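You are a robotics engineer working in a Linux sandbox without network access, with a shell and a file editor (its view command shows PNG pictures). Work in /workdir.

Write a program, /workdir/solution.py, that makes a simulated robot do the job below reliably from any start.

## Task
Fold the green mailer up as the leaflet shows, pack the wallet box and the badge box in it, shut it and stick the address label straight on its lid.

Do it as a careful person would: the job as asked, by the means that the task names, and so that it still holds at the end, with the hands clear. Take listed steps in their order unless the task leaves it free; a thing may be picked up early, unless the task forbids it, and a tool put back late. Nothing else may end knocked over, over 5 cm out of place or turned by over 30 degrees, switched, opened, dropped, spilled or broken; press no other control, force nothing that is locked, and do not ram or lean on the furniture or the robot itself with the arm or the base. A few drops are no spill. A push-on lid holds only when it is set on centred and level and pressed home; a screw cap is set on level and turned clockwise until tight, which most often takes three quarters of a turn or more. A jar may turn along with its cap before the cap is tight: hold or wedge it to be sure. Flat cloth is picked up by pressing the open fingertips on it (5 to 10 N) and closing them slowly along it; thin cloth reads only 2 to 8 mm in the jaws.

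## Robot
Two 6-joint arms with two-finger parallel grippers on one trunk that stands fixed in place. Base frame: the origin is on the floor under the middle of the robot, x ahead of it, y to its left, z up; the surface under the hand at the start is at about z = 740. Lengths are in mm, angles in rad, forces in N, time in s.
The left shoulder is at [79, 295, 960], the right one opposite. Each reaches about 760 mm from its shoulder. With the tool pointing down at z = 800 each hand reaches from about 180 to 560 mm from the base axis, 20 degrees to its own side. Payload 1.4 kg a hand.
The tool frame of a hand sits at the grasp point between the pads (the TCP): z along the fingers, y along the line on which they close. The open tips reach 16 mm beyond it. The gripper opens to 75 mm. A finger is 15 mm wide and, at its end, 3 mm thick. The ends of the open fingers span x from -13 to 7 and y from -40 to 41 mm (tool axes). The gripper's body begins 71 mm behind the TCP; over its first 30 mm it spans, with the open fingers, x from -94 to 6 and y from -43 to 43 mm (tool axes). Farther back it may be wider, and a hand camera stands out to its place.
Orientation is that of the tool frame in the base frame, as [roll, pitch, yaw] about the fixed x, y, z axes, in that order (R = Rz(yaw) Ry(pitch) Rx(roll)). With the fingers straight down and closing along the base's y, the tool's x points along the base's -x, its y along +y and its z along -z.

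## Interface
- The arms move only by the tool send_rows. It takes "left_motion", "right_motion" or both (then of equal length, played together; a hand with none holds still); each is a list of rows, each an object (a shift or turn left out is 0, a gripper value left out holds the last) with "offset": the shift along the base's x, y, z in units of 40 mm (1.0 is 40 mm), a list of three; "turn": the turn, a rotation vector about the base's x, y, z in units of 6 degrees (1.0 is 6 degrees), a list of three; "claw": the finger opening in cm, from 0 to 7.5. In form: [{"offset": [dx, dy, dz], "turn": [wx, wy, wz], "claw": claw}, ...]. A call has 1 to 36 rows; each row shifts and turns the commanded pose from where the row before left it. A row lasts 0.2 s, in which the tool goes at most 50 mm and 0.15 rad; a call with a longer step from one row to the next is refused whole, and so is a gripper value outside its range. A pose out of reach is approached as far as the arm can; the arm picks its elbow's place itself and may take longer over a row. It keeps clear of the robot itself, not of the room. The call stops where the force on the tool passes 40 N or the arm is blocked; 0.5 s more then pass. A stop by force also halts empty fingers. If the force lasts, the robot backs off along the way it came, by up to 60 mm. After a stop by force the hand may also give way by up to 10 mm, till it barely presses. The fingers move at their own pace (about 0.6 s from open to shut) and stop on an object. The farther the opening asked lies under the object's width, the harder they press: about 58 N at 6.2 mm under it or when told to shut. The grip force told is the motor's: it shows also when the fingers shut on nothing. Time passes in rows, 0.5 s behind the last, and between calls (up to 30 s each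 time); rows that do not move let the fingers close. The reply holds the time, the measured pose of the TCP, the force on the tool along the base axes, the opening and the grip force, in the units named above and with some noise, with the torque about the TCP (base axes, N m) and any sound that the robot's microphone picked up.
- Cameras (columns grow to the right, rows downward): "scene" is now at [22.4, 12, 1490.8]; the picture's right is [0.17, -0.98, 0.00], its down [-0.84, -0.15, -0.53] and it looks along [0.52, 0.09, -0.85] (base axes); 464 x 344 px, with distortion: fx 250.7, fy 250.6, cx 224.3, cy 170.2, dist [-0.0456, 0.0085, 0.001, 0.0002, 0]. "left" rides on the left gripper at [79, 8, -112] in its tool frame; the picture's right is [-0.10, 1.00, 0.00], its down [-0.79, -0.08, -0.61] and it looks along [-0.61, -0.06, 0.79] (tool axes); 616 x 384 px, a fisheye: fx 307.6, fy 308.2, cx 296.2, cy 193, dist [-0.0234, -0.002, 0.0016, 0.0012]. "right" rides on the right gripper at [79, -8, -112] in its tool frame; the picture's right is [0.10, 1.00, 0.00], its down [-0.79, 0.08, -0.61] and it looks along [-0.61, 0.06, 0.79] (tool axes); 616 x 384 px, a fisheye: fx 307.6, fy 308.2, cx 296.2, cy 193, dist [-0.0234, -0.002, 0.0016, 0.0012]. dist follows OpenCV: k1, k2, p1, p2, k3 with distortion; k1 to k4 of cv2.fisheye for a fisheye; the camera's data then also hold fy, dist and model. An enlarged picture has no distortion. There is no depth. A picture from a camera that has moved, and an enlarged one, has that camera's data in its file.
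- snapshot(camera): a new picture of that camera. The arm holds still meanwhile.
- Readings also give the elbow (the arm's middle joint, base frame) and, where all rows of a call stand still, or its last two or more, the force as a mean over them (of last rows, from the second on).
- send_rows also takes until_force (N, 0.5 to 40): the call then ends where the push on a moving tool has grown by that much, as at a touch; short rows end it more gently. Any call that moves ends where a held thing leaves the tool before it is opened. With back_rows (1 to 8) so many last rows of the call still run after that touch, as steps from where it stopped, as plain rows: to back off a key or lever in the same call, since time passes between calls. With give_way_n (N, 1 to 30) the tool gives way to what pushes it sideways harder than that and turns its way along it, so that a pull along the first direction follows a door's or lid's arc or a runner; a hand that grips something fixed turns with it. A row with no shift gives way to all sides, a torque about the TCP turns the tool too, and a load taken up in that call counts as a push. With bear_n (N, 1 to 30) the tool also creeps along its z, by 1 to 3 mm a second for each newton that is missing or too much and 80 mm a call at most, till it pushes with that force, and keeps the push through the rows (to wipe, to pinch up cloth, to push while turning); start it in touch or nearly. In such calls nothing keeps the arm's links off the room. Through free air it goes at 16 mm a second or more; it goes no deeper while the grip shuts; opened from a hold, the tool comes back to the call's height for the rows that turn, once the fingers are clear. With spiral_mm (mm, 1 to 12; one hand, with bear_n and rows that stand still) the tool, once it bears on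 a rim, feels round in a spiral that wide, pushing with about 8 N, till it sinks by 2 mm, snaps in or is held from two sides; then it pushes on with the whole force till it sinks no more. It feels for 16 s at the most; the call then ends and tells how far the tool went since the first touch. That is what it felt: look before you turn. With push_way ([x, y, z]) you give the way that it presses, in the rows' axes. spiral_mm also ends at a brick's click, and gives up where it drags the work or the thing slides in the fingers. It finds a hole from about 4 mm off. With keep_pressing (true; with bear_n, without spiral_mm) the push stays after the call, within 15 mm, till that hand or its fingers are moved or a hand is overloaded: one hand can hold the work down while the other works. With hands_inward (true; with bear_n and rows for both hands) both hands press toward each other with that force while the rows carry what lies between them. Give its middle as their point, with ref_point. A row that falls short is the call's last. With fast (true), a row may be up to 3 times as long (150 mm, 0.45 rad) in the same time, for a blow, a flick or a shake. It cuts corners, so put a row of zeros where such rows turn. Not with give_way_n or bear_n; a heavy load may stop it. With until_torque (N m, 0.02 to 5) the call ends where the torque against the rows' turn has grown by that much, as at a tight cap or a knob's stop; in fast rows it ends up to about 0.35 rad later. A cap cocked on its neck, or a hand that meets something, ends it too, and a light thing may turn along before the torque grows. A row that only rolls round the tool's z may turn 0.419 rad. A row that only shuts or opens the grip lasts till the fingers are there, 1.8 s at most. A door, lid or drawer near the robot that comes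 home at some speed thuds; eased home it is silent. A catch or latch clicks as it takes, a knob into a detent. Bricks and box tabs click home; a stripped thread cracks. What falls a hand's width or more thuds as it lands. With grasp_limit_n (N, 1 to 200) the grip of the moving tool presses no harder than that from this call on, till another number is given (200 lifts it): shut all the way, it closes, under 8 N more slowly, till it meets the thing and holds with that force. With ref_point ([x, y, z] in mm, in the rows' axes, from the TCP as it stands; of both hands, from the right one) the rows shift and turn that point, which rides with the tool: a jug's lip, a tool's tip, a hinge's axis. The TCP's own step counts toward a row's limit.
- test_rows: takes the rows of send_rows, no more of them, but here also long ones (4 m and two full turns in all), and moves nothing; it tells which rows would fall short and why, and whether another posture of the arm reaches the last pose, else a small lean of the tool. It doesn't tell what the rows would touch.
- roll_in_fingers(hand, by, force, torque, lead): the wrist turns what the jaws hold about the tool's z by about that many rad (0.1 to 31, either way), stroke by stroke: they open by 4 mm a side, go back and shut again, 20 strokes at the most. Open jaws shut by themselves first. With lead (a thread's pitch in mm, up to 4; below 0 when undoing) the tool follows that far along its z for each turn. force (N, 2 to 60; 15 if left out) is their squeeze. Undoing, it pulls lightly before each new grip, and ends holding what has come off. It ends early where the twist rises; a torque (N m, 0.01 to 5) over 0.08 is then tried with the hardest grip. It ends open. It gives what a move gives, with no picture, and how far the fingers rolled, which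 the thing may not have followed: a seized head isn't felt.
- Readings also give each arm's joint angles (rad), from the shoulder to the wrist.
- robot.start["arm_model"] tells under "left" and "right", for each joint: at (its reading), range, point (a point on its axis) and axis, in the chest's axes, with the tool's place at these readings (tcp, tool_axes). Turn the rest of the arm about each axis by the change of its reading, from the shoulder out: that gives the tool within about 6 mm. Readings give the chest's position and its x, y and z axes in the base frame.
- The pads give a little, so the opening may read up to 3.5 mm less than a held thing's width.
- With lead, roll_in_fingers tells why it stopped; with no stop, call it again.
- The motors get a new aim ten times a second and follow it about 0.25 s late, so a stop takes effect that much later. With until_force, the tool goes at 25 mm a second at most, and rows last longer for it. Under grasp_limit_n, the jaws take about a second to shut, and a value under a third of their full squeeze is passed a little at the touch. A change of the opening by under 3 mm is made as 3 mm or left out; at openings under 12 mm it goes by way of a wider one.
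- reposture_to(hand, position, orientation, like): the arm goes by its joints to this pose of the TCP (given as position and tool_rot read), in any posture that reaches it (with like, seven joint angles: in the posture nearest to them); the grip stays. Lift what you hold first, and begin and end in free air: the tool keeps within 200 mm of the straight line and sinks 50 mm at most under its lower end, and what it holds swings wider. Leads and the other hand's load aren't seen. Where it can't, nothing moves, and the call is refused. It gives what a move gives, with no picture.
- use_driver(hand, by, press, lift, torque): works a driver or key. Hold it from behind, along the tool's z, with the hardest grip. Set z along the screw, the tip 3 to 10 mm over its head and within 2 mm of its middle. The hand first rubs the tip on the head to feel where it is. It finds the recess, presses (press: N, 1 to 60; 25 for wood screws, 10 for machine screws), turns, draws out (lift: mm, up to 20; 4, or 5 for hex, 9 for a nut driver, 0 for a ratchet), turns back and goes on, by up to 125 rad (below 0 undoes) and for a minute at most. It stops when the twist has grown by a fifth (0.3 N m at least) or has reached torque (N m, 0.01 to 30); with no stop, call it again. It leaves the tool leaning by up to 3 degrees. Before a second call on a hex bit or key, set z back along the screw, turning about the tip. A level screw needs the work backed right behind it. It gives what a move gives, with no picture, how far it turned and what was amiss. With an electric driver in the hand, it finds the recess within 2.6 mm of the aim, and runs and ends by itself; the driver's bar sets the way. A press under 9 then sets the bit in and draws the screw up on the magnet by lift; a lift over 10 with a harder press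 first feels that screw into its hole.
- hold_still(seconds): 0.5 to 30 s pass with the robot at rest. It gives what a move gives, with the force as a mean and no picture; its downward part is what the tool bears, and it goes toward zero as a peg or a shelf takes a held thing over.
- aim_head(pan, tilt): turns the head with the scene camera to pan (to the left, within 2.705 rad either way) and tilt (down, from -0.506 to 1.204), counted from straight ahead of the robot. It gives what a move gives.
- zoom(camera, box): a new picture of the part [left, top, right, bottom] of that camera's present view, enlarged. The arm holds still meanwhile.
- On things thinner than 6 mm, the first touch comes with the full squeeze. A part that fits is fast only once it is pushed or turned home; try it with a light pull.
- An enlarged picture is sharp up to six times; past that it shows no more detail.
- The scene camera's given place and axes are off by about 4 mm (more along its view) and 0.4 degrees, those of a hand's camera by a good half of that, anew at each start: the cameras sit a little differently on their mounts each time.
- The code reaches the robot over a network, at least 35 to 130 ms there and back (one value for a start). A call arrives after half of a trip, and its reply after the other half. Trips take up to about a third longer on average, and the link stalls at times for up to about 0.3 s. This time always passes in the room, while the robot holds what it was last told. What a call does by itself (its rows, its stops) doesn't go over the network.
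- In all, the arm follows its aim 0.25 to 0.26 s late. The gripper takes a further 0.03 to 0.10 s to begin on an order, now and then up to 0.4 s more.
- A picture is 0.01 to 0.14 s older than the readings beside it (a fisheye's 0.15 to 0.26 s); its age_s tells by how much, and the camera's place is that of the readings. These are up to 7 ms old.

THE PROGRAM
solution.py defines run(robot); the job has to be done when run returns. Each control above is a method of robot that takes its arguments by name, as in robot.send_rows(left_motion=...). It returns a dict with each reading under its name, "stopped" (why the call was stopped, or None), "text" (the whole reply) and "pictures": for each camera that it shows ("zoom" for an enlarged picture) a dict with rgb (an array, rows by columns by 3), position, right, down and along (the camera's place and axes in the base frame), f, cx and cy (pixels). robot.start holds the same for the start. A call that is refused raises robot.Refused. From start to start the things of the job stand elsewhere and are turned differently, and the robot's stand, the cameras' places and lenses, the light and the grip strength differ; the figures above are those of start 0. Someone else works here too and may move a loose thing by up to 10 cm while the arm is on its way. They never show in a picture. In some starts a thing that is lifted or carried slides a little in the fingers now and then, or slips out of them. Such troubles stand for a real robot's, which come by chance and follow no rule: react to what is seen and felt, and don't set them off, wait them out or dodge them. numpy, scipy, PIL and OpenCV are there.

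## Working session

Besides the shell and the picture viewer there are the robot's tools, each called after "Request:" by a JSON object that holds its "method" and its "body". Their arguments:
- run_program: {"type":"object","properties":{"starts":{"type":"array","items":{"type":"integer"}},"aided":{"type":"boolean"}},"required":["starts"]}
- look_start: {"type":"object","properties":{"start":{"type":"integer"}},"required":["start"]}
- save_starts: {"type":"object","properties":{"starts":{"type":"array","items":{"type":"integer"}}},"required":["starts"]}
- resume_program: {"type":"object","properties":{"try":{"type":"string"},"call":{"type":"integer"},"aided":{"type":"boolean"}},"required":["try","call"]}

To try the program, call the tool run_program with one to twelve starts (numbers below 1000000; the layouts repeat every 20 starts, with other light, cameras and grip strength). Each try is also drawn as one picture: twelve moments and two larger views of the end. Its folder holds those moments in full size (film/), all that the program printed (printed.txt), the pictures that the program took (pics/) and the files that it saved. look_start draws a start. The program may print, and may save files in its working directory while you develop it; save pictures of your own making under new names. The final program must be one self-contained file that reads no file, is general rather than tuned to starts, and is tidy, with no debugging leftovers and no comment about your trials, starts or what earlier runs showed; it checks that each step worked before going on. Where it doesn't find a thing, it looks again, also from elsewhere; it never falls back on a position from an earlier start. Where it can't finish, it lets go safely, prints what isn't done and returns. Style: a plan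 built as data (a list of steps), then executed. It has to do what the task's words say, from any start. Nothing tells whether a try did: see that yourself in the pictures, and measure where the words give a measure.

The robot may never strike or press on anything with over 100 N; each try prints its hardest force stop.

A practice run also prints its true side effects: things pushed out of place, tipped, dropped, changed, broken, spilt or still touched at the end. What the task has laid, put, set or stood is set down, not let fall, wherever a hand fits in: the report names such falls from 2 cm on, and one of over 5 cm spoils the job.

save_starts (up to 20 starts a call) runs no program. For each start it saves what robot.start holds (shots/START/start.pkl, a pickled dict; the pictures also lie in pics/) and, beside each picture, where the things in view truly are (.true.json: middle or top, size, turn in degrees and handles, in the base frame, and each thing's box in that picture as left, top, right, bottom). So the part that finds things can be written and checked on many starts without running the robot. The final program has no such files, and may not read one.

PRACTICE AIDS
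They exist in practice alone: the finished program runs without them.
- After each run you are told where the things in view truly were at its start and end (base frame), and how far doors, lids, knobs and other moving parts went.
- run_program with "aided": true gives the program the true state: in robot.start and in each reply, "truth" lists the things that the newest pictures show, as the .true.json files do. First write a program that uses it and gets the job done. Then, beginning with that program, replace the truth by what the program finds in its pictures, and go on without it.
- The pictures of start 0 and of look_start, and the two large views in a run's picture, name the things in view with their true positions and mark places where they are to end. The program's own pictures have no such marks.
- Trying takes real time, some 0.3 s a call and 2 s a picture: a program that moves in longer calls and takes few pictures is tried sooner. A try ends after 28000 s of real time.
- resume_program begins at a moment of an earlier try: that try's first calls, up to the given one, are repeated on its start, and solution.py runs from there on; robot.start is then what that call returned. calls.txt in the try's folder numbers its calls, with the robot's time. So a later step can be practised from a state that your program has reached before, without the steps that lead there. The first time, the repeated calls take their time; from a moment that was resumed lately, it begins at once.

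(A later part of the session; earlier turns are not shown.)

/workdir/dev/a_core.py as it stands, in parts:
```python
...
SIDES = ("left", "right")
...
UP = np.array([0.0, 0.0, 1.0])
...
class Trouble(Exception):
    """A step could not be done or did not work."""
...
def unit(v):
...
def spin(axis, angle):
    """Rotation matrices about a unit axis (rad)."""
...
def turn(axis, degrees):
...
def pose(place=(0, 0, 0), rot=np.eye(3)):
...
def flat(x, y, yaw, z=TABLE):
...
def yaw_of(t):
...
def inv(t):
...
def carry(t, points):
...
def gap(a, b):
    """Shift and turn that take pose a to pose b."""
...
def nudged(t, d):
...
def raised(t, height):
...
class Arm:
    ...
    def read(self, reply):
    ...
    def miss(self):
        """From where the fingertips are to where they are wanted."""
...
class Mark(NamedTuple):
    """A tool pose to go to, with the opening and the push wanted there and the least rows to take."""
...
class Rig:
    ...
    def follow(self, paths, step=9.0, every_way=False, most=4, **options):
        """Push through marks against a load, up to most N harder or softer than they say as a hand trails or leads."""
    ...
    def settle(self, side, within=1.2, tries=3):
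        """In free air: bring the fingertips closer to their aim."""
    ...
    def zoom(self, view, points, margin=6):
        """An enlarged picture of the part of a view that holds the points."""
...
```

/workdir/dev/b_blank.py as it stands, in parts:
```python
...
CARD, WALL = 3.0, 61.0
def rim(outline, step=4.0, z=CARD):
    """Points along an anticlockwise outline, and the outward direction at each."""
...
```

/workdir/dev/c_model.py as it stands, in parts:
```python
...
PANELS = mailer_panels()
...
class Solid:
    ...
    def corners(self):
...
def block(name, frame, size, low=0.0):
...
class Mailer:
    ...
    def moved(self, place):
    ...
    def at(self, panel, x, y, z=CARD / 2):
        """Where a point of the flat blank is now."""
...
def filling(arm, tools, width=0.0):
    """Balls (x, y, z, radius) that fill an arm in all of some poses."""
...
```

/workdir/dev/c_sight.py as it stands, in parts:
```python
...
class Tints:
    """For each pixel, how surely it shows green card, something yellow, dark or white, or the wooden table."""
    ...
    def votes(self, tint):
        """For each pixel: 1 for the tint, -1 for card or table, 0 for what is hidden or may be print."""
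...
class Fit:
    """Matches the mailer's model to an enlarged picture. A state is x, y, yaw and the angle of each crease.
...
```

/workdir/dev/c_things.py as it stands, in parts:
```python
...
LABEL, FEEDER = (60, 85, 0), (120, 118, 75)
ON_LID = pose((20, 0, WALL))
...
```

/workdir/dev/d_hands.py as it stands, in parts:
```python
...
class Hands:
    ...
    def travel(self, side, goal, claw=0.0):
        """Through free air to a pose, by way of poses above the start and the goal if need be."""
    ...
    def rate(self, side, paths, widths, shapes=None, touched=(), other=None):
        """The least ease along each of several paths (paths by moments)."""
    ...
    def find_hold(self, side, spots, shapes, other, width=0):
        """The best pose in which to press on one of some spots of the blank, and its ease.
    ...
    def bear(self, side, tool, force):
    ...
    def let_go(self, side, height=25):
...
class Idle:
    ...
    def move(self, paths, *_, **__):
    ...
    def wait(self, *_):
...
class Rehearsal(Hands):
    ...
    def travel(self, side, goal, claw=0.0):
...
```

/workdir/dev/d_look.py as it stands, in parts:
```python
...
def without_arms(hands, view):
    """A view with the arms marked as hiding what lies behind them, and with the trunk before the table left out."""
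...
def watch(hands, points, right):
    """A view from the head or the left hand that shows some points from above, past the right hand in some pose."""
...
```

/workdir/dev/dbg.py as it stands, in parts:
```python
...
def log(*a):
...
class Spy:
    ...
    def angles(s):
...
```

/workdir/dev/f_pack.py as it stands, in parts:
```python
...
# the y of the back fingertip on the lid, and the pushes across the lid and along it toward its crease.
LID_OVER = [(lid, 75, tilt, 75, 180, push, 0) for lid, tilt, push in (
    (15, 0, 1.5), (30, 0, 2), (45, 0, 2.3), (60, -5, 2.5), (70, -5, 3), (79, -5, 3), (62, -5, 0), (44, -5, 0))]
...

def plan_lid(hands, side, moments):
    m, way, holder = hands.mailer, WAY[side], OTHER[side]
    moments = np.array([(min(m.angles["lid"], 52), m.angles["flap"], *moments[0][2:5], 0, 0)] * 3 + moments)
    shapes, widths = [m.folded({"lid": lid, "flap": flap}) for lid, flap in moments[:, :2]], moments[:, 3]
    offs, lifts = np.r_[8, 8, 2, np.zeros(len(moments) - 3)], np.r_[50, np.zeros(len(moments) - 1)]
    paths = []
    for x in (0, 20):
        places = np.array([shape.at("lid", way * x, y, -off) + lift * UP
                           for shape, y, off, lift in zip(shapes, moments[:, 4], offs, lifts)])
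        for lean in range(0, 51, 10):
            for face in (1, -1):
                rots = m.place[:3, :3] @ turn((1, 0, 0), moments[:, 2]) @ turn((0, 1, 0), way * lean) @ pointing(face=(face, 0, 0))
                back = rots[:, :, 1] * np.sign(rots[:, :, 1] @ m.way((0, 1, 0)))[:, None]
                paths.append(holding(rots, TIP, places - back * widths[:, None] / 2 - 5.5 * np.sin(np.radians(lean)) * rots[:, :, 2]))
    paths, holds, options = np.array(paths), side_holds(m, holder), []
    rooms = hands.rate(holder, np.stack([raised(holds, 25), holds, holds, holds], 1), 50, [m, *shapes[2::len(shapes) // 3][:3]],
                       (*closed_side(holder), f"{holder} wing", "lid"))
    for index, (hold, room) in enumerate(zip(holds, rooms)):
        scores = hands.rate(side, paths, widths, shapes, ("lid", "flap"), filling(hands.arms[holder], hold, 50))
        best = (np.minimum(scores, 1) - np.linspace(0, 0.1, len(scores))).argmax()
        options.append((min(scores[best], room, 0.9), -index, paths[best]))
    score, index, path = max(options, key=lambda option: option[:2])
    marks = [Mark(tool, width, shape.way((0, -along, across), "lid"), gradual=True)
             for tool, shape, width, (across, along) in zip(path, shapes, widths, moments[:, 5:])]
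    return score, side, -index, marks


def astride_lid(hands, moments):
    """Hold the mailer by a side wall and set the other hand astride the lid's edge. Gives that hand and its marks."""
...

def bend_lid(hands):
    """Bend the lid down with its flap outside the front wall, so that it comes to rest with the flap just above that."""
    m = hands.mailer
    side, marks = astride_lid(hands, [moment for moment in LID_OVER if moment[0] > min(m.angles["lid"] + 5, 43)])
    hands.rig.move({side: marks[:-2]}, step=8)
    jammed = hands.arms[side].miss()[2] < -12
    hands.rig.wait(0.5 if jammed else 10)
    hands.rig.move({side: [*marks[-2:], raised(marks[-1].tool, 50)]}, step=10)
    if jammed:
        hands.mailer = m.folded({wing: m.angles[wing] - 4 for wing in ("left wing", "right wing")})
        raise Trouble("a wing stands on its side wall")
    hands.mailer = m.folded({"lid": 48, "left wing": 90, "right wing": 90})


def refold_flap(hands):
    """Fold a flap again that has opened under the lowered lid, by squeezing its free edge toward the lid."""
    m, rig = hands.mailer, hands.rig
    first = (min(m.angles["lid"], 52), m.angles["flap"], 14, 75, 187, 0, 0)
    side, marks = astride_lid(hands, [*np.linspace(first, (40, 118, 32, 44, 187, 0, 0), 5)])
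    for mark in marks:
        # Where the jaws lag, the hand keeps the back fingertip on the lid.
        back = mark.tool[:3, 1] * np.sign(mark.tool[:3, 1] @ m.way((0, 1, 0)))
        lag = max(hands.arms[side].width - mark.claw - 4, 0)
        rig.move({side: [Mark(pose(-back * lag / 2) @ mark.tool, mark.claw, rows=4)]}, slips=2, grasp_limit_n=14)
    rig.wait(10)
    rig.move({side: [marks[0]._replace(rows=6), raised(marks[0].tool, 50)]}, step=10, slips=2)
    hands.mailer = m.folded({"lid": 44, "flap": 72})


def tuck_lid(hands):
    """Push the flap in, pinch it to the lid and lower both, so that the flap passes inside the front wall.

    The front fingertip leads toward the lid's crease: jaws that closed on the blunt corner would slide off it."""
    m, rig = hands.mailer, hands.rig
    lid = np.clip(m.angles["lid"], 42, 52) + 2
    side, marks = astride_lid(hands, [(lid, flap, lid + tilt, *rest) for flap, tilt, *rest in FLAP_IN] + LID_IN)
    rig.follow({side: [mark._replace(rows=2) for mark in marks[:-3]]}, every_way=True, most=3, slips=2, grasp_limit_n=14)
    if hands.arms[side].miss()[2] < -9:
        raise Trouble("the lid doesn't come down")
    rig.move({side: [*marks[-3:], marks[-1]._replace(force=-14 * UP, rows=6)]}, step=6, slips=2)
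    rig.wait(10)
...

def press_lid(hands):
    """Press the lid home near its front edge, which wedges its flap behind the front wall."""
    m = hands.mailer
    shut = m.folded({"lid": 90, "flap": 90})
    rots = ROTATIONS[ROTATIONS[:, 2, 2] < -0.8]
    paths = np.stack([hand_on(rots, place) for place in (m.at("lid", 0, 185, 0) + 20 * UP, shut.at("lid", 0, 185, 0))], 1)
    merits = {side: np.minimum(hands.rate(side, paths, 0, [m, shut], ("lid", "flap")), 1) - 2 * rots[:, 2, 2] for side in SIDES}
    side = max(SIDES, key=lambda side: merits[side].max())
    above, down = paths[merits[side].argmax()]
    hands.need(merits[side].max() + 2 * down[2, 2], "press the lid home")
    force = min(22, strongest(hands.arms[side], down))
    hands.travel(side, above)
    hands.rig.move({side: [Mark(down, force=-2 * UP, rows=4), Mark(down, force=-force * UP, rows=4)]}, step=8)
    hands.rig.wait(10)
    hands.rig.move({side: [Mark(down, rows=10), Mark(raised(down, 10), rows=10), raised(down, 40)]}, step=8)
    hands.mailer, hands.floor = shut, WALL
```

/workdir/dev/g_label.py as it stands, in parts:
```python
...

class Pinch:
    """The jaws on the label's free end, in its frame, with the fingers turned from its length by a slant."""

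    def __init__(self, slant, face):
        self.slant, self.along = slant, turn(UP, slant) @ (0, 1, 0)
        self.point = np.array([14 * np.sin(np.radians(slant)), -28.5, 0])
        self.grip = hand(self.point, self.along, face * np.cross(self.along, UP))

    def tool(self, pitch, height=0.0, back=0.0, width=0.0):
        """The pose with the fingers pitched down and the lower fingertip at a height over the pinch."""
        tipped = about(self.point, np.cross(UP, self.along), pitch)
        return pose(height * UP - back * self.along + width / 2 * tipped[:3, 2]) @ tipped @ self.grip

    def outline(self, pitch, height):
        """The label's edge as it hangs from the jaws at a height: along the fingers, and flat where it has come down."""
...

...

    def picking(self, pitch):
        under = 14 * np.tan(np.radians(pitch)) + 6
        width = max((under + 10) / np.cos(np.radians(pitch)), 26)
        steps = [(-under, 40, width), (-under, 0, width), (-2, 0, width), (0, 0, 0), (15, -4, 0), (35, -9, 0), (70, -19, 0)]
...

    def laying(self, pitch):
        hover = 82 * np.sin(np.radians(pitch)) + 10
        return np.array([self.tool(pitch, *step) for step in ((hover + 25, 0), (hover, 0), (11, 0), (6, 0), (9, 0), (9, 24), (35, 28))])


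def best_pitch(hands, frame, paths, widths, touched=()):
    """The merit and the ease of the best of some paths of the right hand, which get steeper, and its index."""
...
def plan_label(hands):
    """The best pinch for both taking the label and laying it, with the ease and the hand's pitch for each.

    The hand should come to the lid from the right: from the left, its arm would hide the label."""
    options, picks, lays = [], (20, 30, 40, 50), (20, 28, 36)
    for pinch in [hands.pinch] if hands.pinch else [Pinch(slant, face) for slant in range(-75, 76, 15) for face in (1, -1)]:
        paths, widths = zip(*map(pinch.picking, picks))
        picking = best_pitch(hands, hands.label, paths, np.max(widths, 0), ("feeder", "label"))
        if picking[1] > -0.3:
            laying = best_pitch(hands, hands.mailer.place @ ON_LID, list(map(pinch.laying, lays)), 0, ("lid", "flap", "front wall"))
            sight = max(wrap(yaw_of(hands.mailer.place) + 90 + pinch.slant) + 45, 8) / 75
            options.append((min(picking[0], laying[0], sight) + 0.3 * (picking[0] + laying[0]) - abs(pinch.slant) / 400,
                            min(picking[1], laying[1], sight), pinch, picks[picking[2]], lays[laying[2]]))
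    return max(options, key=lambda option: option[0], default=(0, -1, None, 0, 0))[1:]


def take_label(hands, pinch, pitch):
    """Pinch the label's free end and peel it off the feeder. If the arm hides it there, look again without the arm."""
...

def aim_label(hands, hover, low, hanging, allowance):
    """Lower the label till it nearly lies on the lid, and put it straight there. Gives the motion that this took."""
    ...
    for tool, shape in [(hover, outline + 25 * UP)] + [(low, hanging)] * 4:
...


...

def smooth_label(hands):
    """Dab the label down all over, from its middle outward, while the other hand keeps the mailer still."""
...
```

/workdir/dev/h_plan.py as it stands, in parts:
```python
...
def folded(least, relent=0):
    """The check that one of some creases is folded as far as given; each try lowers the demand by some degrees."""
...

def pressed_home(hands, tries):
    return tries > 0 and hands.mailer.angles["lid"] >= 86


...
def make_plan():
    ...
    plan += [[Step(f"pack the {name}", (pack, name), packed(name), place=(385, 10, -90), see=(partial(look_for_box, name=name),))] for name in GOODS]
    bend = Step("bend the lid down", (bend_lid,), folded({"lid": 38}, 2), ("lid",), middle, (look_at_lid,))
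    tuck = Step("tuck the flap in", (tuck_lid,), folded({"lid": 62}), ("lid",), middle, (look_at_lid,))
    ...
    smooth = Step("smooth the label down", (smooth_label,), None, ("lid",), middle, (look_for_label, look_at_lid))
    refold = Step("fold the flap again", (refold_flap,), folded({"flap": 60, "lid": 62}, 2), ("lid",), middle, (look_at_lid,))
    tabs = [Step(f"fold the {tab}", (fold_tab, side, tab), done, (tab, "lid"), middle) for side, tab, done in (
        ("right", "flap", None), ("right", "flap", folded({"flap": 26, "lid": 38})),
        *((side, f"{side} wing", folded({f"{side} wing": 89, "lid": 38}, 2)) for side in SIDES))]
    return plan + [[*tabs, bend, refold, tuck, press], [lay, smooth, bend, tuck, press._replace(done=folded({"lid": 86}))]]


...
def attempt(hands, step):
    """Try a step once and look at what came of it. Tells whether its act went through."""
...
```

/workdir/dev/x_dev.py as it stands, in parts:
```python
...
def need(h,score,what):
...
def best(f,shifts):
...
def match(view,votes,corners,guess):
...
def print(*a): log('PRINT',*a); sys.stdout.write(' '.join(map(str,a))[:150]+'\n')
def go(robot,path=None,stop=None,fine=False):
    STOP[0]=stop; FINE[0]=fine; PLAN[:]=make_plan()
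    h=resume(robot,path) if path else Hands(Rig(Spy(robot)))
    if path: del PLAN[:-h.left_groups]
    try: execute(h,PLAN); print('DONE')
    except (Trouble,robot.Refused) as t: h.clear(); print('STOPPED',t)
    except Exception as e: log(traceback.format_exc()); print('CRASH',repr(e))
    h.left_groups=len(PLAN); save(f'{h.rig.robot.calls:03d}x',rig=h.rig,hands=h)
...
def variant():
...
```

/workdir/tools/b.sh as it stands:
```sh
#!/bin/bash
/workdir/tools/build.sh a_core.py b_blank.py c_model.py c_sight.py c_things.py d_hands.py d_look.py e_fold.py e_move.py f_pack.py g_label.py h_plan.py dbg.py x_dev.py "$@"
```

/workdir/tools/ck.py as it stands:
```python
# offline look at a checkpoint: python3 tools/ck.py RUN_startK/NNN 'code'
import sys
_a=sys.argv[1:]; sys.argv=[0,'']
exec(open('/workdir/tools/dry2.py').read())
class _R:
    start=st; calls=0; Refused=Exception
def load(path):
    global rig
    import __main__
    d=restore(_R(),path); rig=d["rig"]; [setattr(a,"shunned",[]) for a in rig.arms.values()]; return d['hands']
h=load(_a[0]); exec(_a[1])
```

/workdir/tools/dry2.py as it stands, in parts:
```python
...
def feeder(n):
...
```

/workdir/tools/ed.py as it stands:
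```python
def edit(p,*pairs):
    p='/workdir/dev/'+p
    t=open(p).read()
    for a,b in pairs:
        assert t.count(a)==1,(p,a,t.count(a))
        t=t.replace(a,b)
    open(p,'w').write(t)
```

```bash
cd /workdir; cat > /tmp/p.py <<'EOF'
import sys; sys.path.insert(0,'/workdir/tools')
from ed import edit
s=open('/workdir/dev/f_pack.py').read()
a=s.index("def bend_lid"); b=s.index("def press_lid")
new='''def bend_lid(hands):
    """Bend the lid part of the way down, which takes its wings inside the side walls."""
    m, rig = hands.mailer, hands.rig
    side, marks = astride_lid(hands, [moment for moment in LID_OVER if moment[0] > min(m.angles["lid"] + 5, 31)])
    rig.move({side: marks[:-2]}, step=8)
    rig.follow({side: [marks[-3]]}, most=3)
    jammed = hands.arms[side].miss() @ unit(marks[-3].force) > 10
    rig.wait(0.5 if jammed else 10)
    rig.move({side: [*marks[-2:], raised(marks[-1].tool, 50)]}, step=10)
    if jammed:
        hands.mailer = m.folded({wing: m.angles[wing] - 4 for wing in ("left wing", "right wing")})
        raise Trouble("a wing stands on its side wall")
    hands.mailer = m.folded({"lid": 36, "left wing": 90, "right wing": 90})


def refold_flap(hands):
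    """After a tuck that missed: catch the flap by its edge, fold it again and bend the lid back up by it."""
    m, rig = hands.mailer, hands.rig
    lid = min(m.angles["lid"], 53)
    side, marks = astride_lid(hands, [(lid, flap, lid + tilt, *rest) for flap, tilt, *rest in FLAP_BACK] + LID_BACK)
    rig.follow({side: [mark._replace(rows=3) for mark in marks[:-1]]}, every_way=True, most=3, slips=2, grasp_limit_n=14)
    rig.wait(10)
    rig.move({side: [marks[-1]._replace(rows=6), raised(marks[-1].tool, 50)]}, step=10, slips=2)
    hands.mailer = m.folded({"lid": 34, "flap": 72})


def tuck_lid(hands):
    """Push the flap in, pinch it to the lid and lower both, so that the flap passes inside the front wall.

    The lid is pressed against its spring first: else the push on the flap would turn the lid and not the flap."""
    m, rig = hands.mailer, hands.rig
    rest = min(m.angles["lid"], 52)
    lid, (flap, tilt, *grip, _, _) = np.clip(rest + 15, 48, 56), FLAP_IN[0]
    side, marks = astride_lid(hands, [(rest, flap, rest + tilt, *grip, 0.3, 0)]
                              + [(lid, flap, lid + tilt, *more) for flap, tilt, *more in FLAP_IN] + LID_IN)
    rig.follow({side: [mark._replace(rows=2) for mark in marks[1:-3]]}, every_way=True, most=3, slips=2, grasp_limit_n=14)
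    if hands.arms[side].miss()[2] < -9:
        raise Trouble("the lid doesn't come down")
    rig.move({side: [*marks[-3:], marks[-1]._replace(force=-14 * UP, rows=6)]}, step=6, slips=2)
    rig.wait(10)
    hands.mailer = m.folded({"lid": 80, "flap": 95})


'''
s=s[:a]+new+s[b:]
a=s.index("LID_OVER = "); b=s.index("def plan_lid")
s=s[:a]+'''LID_OVER = [(lid, 75, 0, 75, 180, push, 0) for lid, push in ((15, 1.5), (32, 2), (46, 2.3), (59, 2.4), (45, 0), (32, 0))]
LID_IN = [(58, 126, 26, 30, 176, 1.6, 1.6), (63, 126, 29, 30, 176, 2, 1.4), (68, 126, 32, 30, 176, 2.2, 1.2),
          (74, 100, 12, 48, 178, 2.6, 0), (80, 92, 5, 75, 179, 3, 0), (87, 90, 3, 75, 179, 3, 0)]
LID_BACK = [(42, 122, 16, 43, 172, 0, 1.5), (28, 122, 2, 42, 172, -0.5, 1.5), (14, 122, -10, 42, 172, -0.7, 1.5),
            (24, 72, -10, 75, 182, 0, 0)]
# The same while the lid stays as it is: without its angle, and with the tilt counted from that.
FLAP_IN = [(75, -42, 49, 193, 1.1, 0), (80, -41, 49, 187, 1, 1.3), (92, -39, 46, 181, 0.9, 2.2), (104, -37, 42, 177, 0.9, 2.6),
           (116, -34, 36, 176, 0.9, 2.4), (126, -31, 30, 176, 1.1, 1.8)]
FLAP_BACK = [(55, -28, 75, 193, 0, 0), (75, -26, 63, 192, 0, 0), (95, -22, 56, 188, 0, 0.5), (112, -21, 49, 180, 0, 1.5)]


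'''+s[b:]
open('/workdir/dev/f_pack.py','w').write(s)
edit('f_pack.py',
('''    offs, lifts = np.r_[8, 8, 2, np.zeros(len(moments) - 3)], np.r_[50, np.zeros(len(moments) - 1)]
''','''    offs, lifts = np.r_[6, 6, 2, np.zeros(len(moments) - 3)], np.r_[50, np.zeros(len(moments) - 1)]
    leans = turn((1, 0, 0), moments[:, 2]) @ UP @ m.place[:3, :3].T
'''),
('''        places = np.array([shape.at("lid", way * x, y, -off) + lift * UP
                           for shape, y, off, lift in zip(shapes, moments[:, 4], offs, lifts)])
''','''        places = [shape.at("lid", way * x, y, -off) for shape, y, off in zip(shapes, moments[:, 4], offs)] + lifts[:, None] * leans
'''))
edit('h_plan.py',
('def pressed_home','''def ready_to_tuck(hands, tries):
    lid, flap = hands.mailer.angles["lid"], hands.mailer.angles["flap"]
    return lid >= 62 or (lid <= 50 + 3 * tries and flap >= 57 - 2 * tries)


def pressed_home'''),
('folded({"lid": 38}, 2), ("lid",)','folded({"lid": 29}, 0.5), ("lid",)'),
('folded({"flap": 60, "lid": 62}, 2)','ready_to_tuck'),
('folded({"flap": 26, "lid": 38})','folded({"flap": 26, "lid": 27})'),
('folded({f"{side} wing": 89, "lid": 38}, 2)','folded({f"{side} wing": 89, "lid": 29}, 2)'),
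('[lay, smooth, bend, tuck,','[lay, smooth, bend, refold, tuck,'))
s=open('/workdir/dev/g_label.py').read()
a=s.index("def aim_label"); b=s.index("def smooth_label")
s=s[:a]+'''def aim_label(hands, pinch, pitch):
    """Lower the label till it nearly lies on the lid, and put it straight there. Gives the frame for the hand's poses."""
    rig, aim, edge = hands.rig, hands.mailer.place @ ON_LID, rim(block("label", pose(), LABEL).corners()[:4, :2])[0]
    view = watch(hands, carry(aim, edge), aim @ pinch.tool(pitch, LOW))
    for count, (height, slope, twist) in enumerate([(hovering(pitch), pitch + 5, -0.6)] + [(LOW, 0.8 * pitch, 1)] * 4):
        rig.move({"right": [aim @ pinch.tool(pitch, height)]}, step=6)
        rig.settle("right")
        close = rig.zoom(view, block("mailer", hands.mailer.place, (170, 110, WALL + 20)).corners())
        misfit, mailer = Fit(close, hands.mailer, (), PANELS).best([(0, 0, 0)])
        shift = np.linalg.norm(gap(mailer.place, hands.mailer.place))
        if misfit > 0.12 or shift > 20:
            raise Trouble("the mailer isn't where it was")
        meant = mailer.place @ ON_LID @ pose((0, 3, 0), spin(UP, twist * pinch.twist(pitch)))
        seen, share = match(close, Tints(without_arms(hands, close)).votes("white"), pinch.outline(slope, height), meant)
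        if share < -0.15:
            hands.pinch = None
            raise Trouble("the label isn't between the fingers")
        hands.mailer, off = mailer, gap(seen, meant) * (1, 1, 0, 0, 0, 1) * (share > 0.2)
        sticks = count > 1 and shift > 4
        if sticks or (count and np.linalg.norm(off[:3]) < 4 and abs(off[5]) < 0.025):
            break
        aim = nudged(seen, off) @ inv(seen) @ aim
    return aim


def lay_label(hands):
    """Lay the label on the lid, and let it go once the other hand holds it down."""
    rig, place = hands.rig, hands.mailer.place
    score, pinch, pick, lay = plan_label(hands)
    hands.need(score, "take the label to the lid")
    above, *_ = path = place @ ON_LID @ pinch.laying(lay)
    hold, room = hands.find_hold("left", [ON_LID[:2, 3] + (0, 17)], [], filling(hands.arms["right"], path[-4:]) + (0, 0, 0, 6), 30)
    hands.need(room, "hold the label down")
    if hands.pinch is None:
        take_label(hands, pinch, pick)
    hands.travel("right", above)
    down, opened, away, off = aim_label(hands, pinch, lay) @ pinch.laying(lay)[-4:]
    holding_down = hands.mailer.place @ inv(place) @ hold.tool
    hands.travel("left", raised(holding_down, 35), hold.claw)
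    rig.move({"right": [down], "left": [raised(holding_down, 18)]}, step=4)
    hands.pinch = None
    try:
        hands.bear("left", holding_down, 8)
    finally:
        rig.move({"right": [Mark(down, 8, rows=3), opened, away, off]}, step=4, slips=1)
    hands.let_go("left")


'''+s[b:]
a=s.index("    def outline"); b=s.index("    def picking")
s=s[:a]+'''    def outline(self, slope, height):
        """The label's edge as it slopes down from the jaws at a height: along the fingers, and flat where it has come down."""
        points, slope = np.array([(x, y, 0) for x in (-30, 30) for y in np.linspace(-42.5, 42.5, 5)]), np.radians(slope)
        aloft = np.minimum((points - self.point) @ self.along, height / np.sin(slope))
        return points + np.outer(aloft * (np.cos(slope) - 1), self.along) + np.outer(height - aloft * np.sin(slope), UP)

    def twist(self, pitch):
        """Held at a slant, the label rests on one long edge. How far (rad) it turns clockwise as it is pressed flat."""
        return np.radians(pitch) ** 2 * np.sin(np.radians(2 * self.slant)) / 4 * (abs(self.slant) > 20)

'''+s[b:]
open('/workdir/dev/g_label.py','w').write(s)
edit('g_label.py',
('''        hover = 82 * np.sin(np.radians(pitch)) + 10
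        return np.array([self.tool(pitch, *step) for step in ((hover + 25, 0), (hover, 0), (11, 0), (6, 0), (9, 0), (9, 24), (35, 28))])
''','''        steps = [(hovering(pitch) + 25, 0), (hovering(pitch), 0), (LOW, 0), (6, 0), (9, 0), (9, 24), (35, 28)]
        return np.array([self.tool(pitch, *step) for step in steps])
'''),
('class Pinch:','''LOW = 11.0


def hovering(pitch):
    """The height of the jaws at which the hanging label just clears the lid."""
    return 82 * np.sin(np.radians(pitch)) + 10


class Pinch:'''),
('''    The hand should come to the lid from the right: from the left, its arm would hide the label."""
    options, picks, lays = [], (20, 30, 40, 50), (20, 28, 36)
    for pinch in [hands.pinch] if hands.pinch else [Pinch(slant, face) for slant in range(-75, 76, 15) for face in (1, -1)]:
''','''    The hand should come to the lid from the right: from the left, its arm would hide the label.
    The fingers widen toward one side, which must not be turned far toward the feeder."""
    options, picks, lays = [], (20, 30, 40, 50), (20, 28, 36)
    pinches = [Pinch(face * slant, face) for slant in (-50, -40, -30, -15, 0, 15, 30, 45, 60) for face in (1, -1)]
    for pinch in [hands.pinch] if hands.pinch else pinches:
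'''))
edit('x_dev.py',
("def go(robot,path=None,stop=None,fine=False):","def go(robot,path=None,stop=None,fine=False,first=None,pre=None):"),
("    if path: del PLAN[:-h.left_groups]\n","    if path: del PLAN[:-h.left_groups]\n    while first and first not in PLAN[0][0].what: del PLAN[0][0]\n    if pre: pre(h)\n"))
EOF
python3 /tmp/p.py; grep -n "LOW\b" dev/[a-f]_*.py | head -3; cat > dev/e45.py <<'EOF'
def pre(h):
    S={s.what:s for s in PLAN[0]}
    for w in variant().split(','):
        attempt(h,S[{'t':'tuck the flap in','r':'fold the flap again','p':'press the lid home'}[w]])
def run(robot): go(robot,'113_start705/537',first='bend',pre=pre,stop='lay the label')
EOF
echo "t" > dev/variant.txt; tools/b.sh e45.py; cat > /tmp/q.py <<'EOF'
import glob,re
for d in sorted(glob.glob('/workdir/runs/11[1234]_start*')):
    t=open(d+'/log.txt').read(); c=re.findall(r'== (\d+) lay the label',t); A=re.findall(r'  AIM .* M .*?\] \S+ \[(.*?)\] (\S+)',t)
    if not c or not A: continue
    h=load(d.split('runs/')[1]+f'/{int(c[0]):03d}'); h.mailer=h.mailer.moved(flat(*map(float,A[0][0].split()),float(A[0][1])))
    sc,p,pick,lay=plan_label(h); print(d[-3:],round(sc,2),p and p.slant,pick,lay,end=' | ')
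print()
h=load('113_start705/537')
for lid in (34,45,53):
  for name,mo in (('back',[(lid, flap, lid + tilt, *rest) for flap, tilt, *rest in FLAP_BACK] + LID_BACK),('in',[(lid,75,lid-42,49,193,0,0)]+[(52, flap, 52 + tilt, *rest) for flap, tilt, *rest in FLAP_IN] + LID_IN)):
    h.mailer=h.mailer.folded({'lid':lid}); print(lid,name,[round(plan_lid(h,s,mo)[0],2) for s in SIDES])
EOF
timeout 550 python3 tools/ck.py 113_start705/537 "exec(open('/tmp/q.py').read())"
```

```text
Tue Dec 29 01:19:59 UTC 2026
500 1.05 50 20 28 | 501 0.79 50 20 28 | 504 0.8 50 50 28 | 510 1.01 50 20 28 | 511 1.07 40 20 28 | 513 -0.35 60 20 28 | 514 1.04 30 20 28 | 516 0.84 40 40 28 | 518 0.01 50 50 36 | 602 0.97 15 50 28 | 605 0.01 60 20 28 | 606 0.85 50 20 28 | 607 0.79 40 20 36 | 608 0.89 50 20 28 | 611 1.06 50 20 28 | 700 1.0 50 20 28 | 701 0.97 50 30 28 | 702 0.95 15 50 28 | 704 0.65 50 50 28 | 709 0.96 50 50 28 | 710 0.88 50 20 28 | 711 1.07 40 20 28 | 712 0.95 30 20 28 | 705 0.01 60 20 28 | 
34 back [np.float64(0.33), 0.9]
34 in [np.float64(0.33), 0.9]
45 back [np.float64(0.33), 0.9]
45 in [np.float64(0.33), 0.9]
53 back [np.float64(0.33), 0.9]
53 in [np.float64(0.33), 0.9]
```

```bash
cd /workdir; cat > /tmp/q.py <<'EOF'
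import glob,re
for d in ('111_start513','111_start518','112_start605','114_start705','111_start516','113_start704'):
    t=open('/workdir/runs/'+d+'/log.txt').read(); c=re.findall(r'== (\d+) lay the label',t); A=re.findall(r'  AIM .* M .*?\] \S+ \[(.*?)\] (\S+)',t)
    h=load(d+f'/{int(c[0]):03d}'); h.mailer=h.mailer.moved(flat(*map(float,A[0][0].split()),float(A[0][1])))
    print(d,'label',h.label[:2,3],round(yaw_of(h.label)),'M',A[0])
    for face in (1,-1):
        o=[]
        for slant in range(-75,91,15):
            p=Pinch(slant,face); paths,widths=zip(*map(p.picking,(20,30,40,50)))
            pk=h.rate('right',h.label@np.array(paths),np.max(widths,0),touched=("feeder","label"))
            ly=best_pitch(h,h.mailer.place@ON_LID,list(map(p.laying,(20,28,36))),0,("lid","flap","front wall"))[1]
            if pk.max()>-.2: o.append(f'{slant}:{pk.max():.1f}({20+10*pk.argmax()})/{ly:.1f}')
        print('  ',face,*o)
EOF
timeout 550 python3 tools/ck.py 113_start705/537 "exec(open('/tmp/q.py').read())"; grep -n "def make_room" -A45 dev/e_move.py
```

```text
111_start513 label [ 325.8 -344.5] -80 M ('353.5 -43.2', '-80.0')
   1 60:-0.0(20)/-0.4 75:-0.1(30)/-2.7 90:0.1(40)/-5.2
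   -1 60:0.0(50)/0.9 75:1.0(50)/1.1 90:0.8(50)/1.1
111_start518 label [ 404.8 -347.2] -126 M ('352.8 -48.5', '-82.7')
   1 -75:0.4(50)/-2.4 -60:1.5(50)/-0.3 -45:1.5(30)/-0.5 -30:1.5(30)/-0.4 -15:1.5(30)/-0.4 0:1.5(40)/-0.6 15:1.1(50)/-0.6 30:0.4(50)/-0.5 45:0.1(50)/-0.4
   -1 15:0.2(50)/-0.6 30:0.4(50)/-0.6 45:1.1(50)/-0.2 60:1.5(50)/0.6 75:1.5(50)/1.1 90:1.5(40)/1.1
112_start605 label [ 330.8 -349. ] -79 M ('407.9 103.5', '-83.1')
   1 60:0.0(20)/1.1 75:-0.0(30)/0.4 90:0.1(40)/-1.1
   -1 0:-0.2(50)/-0.5 60:0.3(50)/1.1 75:1.2(50)/1.1 90:0.7(50)/1.1
114_start705 label [ 329.8 -349.2] -79 M ('422.8  97.6', '-83.2')
   1 60:0.0(20)/1.1 75:-0.0(30)/0.4 90:0.1(40)/-1.4
   -1 0:-0.2(50)/-0.6 60:0.2(50)/1.1 75:1.2(50)/1.1 90:0.7(50)/1.1
111_start516 label [ 398.2 -370.5] -112 M ('392.  110.1', '-82.5')
   1 -75:1.5(50)/-3.2 -60:1.5(30)/-2.6 -45:1.5(20)/-1.6 -30:1.5(40)/-1.5 -15:1.5(50)/0.1 0:0.8(50)/-0.4 15:0.2(50)/-0.3 30:0.1(50)/0.2
   -1 -15:0.1(50)/-3.5 0:0.2(50)/-0.5 15:0.5(50)/0.4 30:1.3(50)/0.9 45:1.5(50)/1.1 60:1.5(50)/1.1 75:1.5(50)/1.1 90:1.5(40)/1.1
113_start704 label [ 361.5 -331. ] -119 M ('405.1 116. ', '-77.0')
   1 -75:1.1(50)/-3.0 -60:1.5(40)/-2.1 -45:1.5(40)/-1.5 -30:1.2(50)/0.7 -15:0.7(50)/0.5 0:0.7(50)/0.3 15:0.1(50)/0.5
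   -1 -75:-0.1(30)/-3.3 -60:-0.1(20)/-2.6 30:-0.2(50)/1.0 45:0.6(50)/1.1 60:0.4(50)/1.1 75:0.4(50)/1.1 90:0.8(50)/1.1
94:def make_room(hands, best, act, *args):
95-    """Unless a step has room where the mailer lies, slide that toward a place near the step's best one where it has."""
96-    place, scale = hands.mailer.place, (45, 60, 20)
97-    here = np.r_[place[:2, 3], best[2] + wrap(yaw_of(place) - best[2])]
98-    room = Rehearsal(hands, place).room_for(act, *args) - (clearance(hands, here) < -5)
99-    if room > 0.5:
100-        return False
101-    spots = best + np.array(list(product(range(-120, 61, 15), range(-80, 201, 20), range(-30, 41, 5))), float)
102-    costs = np.linalg.norm((spots - best) / scale, axis=1) + 0.3 * (16 - clearance(hands, spots)).clip(0)
103-    goal = None
104-    for count in range(220):
105-        spot = spots[costs.argmin()]
106-        found = Rehearsal(hands, flat(*spot)).room_for(act, *args)
107-        if found > max(room + 0.1, ENOUGH):
108-            corner = first_leg(hands, here, spot, spots[::11])
109-            stops = (flat(*stop) for stop in (corner, (here + corner) / 2))
110-            stop = next((stop for stop in stops if Rehearsal(hands, place).room_for(drag, stop) > ENOUGH), None)
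111-            if stop is not None:
112-                goal, room = stop, found
113-        if room > np.interp(count, (0, 25, 150), (0.75, 0.3, ENOUGH)):
114-            break
115-        costs += 2.5 * np.exp(-1.5 * np.linalg.norm((spots - spot) / scale, axis=1) ** 2)
116-    if goal is not None:
117-        drag(hands, goal)
118-    return goal is not None
119-
120-
121-def parking(hands, name, places):
122-    """How badly a box would lie at some places: it belongs well left of the work, in easy reach and by itself."""
123-    x, y = places[..., 0], places[..., 1]
124-    faults = [min(390, hands.left - 65) - y, y - hands.left + 50, max(hands.near + 55, 310) - x, y - 110 - x, x - 500, y - 470]
125-    faults += [85 - hands.things[other].distance(places) for other in GOODS if other != name and other in hands.things]
126-    return np.clip(faults, 0, None).sum(0)
127-
128-
129-def park(hands, name):
130-    """Slide a box off the blank and out of the way."""
131-    box = hands.things[name]
132-    start = box.frame[:3, 3]
133-    goals = np.array([(x, y, TABLE) for x in range(240, 541, 15) for y in range(300, 521, 15)], float)
134-    tracks = np.linspace(start, goals, 12, axis=1)[:, 2:]
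135-    others = [solid.distance(tracks) for other, solid in hands.things.items() if other != name]
136-    blank = np.min([solid.distance(tracks) for solid in hands.mailer.solids()], 0)
137-    lying = min(solid.distance(start) for solid in hands.mailer.solids())
138-    bumps = (50 - np.min(others, 0)).clip(0).max(1) + (min(lying, 50) - blank).clip(0).max(1)
139-    goal = goals[(parking(hands, name, goals) + bumps + 0.15 * np.linalg.norm(goals - start, axis=1)).argmin()]
```

```bash
cd /workdir; cat > /tmp/p.py <<'EOF'
import sys; sys.path.insert(0,'/workdir/tools')
from ed import edit
edit('g_label.py',
('''    """The jaws on the label's free end, in its frame, with the fingers turned from its length by a slant."""
''','''    """The jaws on the label's free end, in its frame, with the fingers turned from its length by a slant.

    From the side they take just its corner, as the widening fingers would else run into the feeder."""
'''),
('''        self.point = np.array([14 * np.sin(np.radians(slant)), -28.5, 0])
''','''        self.sideways = abs(slant) > 50
        self.point = np.array((20 * np.sign(slant), -33.5, 0) if self.sideways else (14 * np.sin(np.radians(slant)), -28.5, 0))
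'''),
('''        under = 14 * np.tan(np.radians(pitch)) + 6
''','''        under = (10 if self.sideways else 14) * np.tan(np.radians(pitch)) + (5 if self.sideways else 6)
'''),
('''hide the label.
    The fingers widen toward one side, which must not be turned far toward the feeder."""''','''hide the label."""'''),
('[Pinch(face * slant, face) for slant in (-50, -40, -30, -15, 0, 15, 30, 45, 60) for face in (1, -1)]','[Pinch(slant, face) for slant in range(-75, 76, 15) for face in (1, -1)]'),
('''            options.append((min(picking[0], laying[0], sight) + 0.3 * (picking[0] + laying[0]) - abs(pinch.slant) / 400,
                            min(picking[1], laying[1], sight), pinch, picks[picking[2]], lays[laying[2]]))
''','''            merit = min(picking[0], laying[0], sight) + 0.3 * (picking[0] + laying[0]) - abs(pinch.slant) / 400 - 0.15 * pinch.sideways
            options.append((merit, min(picking[1], laying[1], sight), pinch, picks[picking[2]], lays[laying[2]]))
'''))
EOF
python3 /tmp/p.py; tools/b.sh e45.py; cat > /tmp/q.py <<'EOF'
import glob,re
for d in sorted(glob.glob('/workdir/runs/11[1234]_start*')):
    t=open(d+'/log.txt').read(); c=re.findall(r'== (\d+) lay the label',t); A=re.findall(r'  AIM .* M .*?\] \S+ \[(.*?)\] (\S+)',t)
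    if not c or not A: continue
    h=load(d.split('runs/')[1]+f'/{int(c[0]):03d}'); h.mailer=h.mailer.moved(flat(*map(float,A[0][0].split()),float(A[0][1])))
    sc,p,pick,lay=plan_label(h); print(d[-3:],round(sc,2),p and p.slant,pick,lay,end=' | ')
EOF
timeout 550 python3 tools/ck.py 113_start705/537 "exec(open('/tmp/q.py').read())"
```

```text
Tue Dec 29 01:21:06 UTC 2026
500 0.97 45 20 36 | 501 0.75 45 20 36 | 504 0.74 45 50 28 | 510 0.94 30 20 36 | 511 1.06 45 20 28 | 513 0.81 75 40 28 | 514 1.04 30 20 28 | 516 1.06 45 40 28 | 518 0.95 75 40 28 | 602 0.97 15 50 28 | 605 1.07 75 50 28 | 606 0.72 15 40 36 | 607 0.9 45 20 36 | 608 0.83 45 20 36 | 611 0.98 45 20 28 | 700 0.92 45 20 36 | 701 0.95 45 20 36 | 702 0.95 15 50 28 | 704 0.65 45 50 28 | 709 0.94 45 40 36 | 710 0.87 30 20 36 | 711 0.69 0 20 36 | 712 0.95 30 20 28 | 705 1.03 75 50 28 | 
```

```bash
cd /workdir; ls; cat dev/e45.py; cat dev/variant.txt; cat tools/b.sh; wc -l dev/*.py solution.py
```

```text
__pycache__
dev
dev_bak_ctx13
dev_bak_ctx15
dev_bak_ctx16
dev_bak_ctx17
dev_bak_ctx18
dev_bak_ctx20
dev_bak_ctx21
pics
runs
shots
solution.py
start0
tools
def pre(h):
    S={s.what:s for s in PLAN[0]}
    for w in variant().split(','):
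        attempt(h,S[{'t':'tuck the flap in','r':'fold the flap again','p':'press the lid home'}[w]])
def run(robot): go(robot,'113_start705/537',first='bend',pre=pre,stop='lay the label')
t
#!/bin/bash
/workdir/tools/build.sh a_core.py b_blank.py c_model.py c_sight.py c_things.py d_hands.py d_look.py e_fold.py e_move.py f_pack.py g_label.py h_plan.py dbg.py x_dev.py "$@"
   498 dev/a_core.py
   378 dev/a_core_v1.py
   155 dev/b_blank.py
   201 dev/c_model.py
   150 dev/c_sight.py
    88 dev/c_things.py
    42 dev/cal_dev.py
   215 dev/d_hands.py
   245 dev/d_look.py
    50 dev/dbg.py
    24 dev/e1.py
    33 dev/e10.py
    37 dev/e11.py
    14 dev/e12.py
    40 dev/e13.py
    29 dev/e14.py
     7 dev/e15.py
     8 dev/e16.py
    25 dev/e17.py
     9 dev/e18.py
    20 dev/e19.py
    34 dev/e2.py
    13 dev/e20.py
    17 dev/e21.py
     8 dev/e22.py
     3 dev/e23.py
    25 dev/e24.py
    12 dev/e25.py
    11 dev/e26.py
    25 dev/e27.py
    19 dev/e28.py
    11 dev/e29.py
    27 dev/e3.py
     5 dev/e30.py
    10 dev/e31.py
     7 dev/e32.py
     5 dev/e33.py
    15 dev/e34.py
    16 dev/e35.py
    19 dev/e36.py
    22 dev/e37.py
    23 dev/e38.py
    51 dev/e4.py
     1 dev/e40.py
    42 dev/e41.py
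    51 dev/e42.py
    38 dev/e43.py
    50 dev/e44.py
     5 dev/e45.py
    30 dev/e5.py
    36 dev/e6.py
    34 dev/e7.py
    25 dev/e8.py
    24 dev/e9.py
   378 dev/e_fold.py
   149 dev/e_move.py
   260 dev/f_pack.py
   156 dev/g_label.py
   144 dev/h_plan.py
    29 dev/kin0.py
    55 dev/lib0.py
    66 dev/old_bear.py
    13 dev/old_clamp.py
   130 dev/x_dev.py
    27 dev/x_help.py
  2824 solution.py
  7213 total
```

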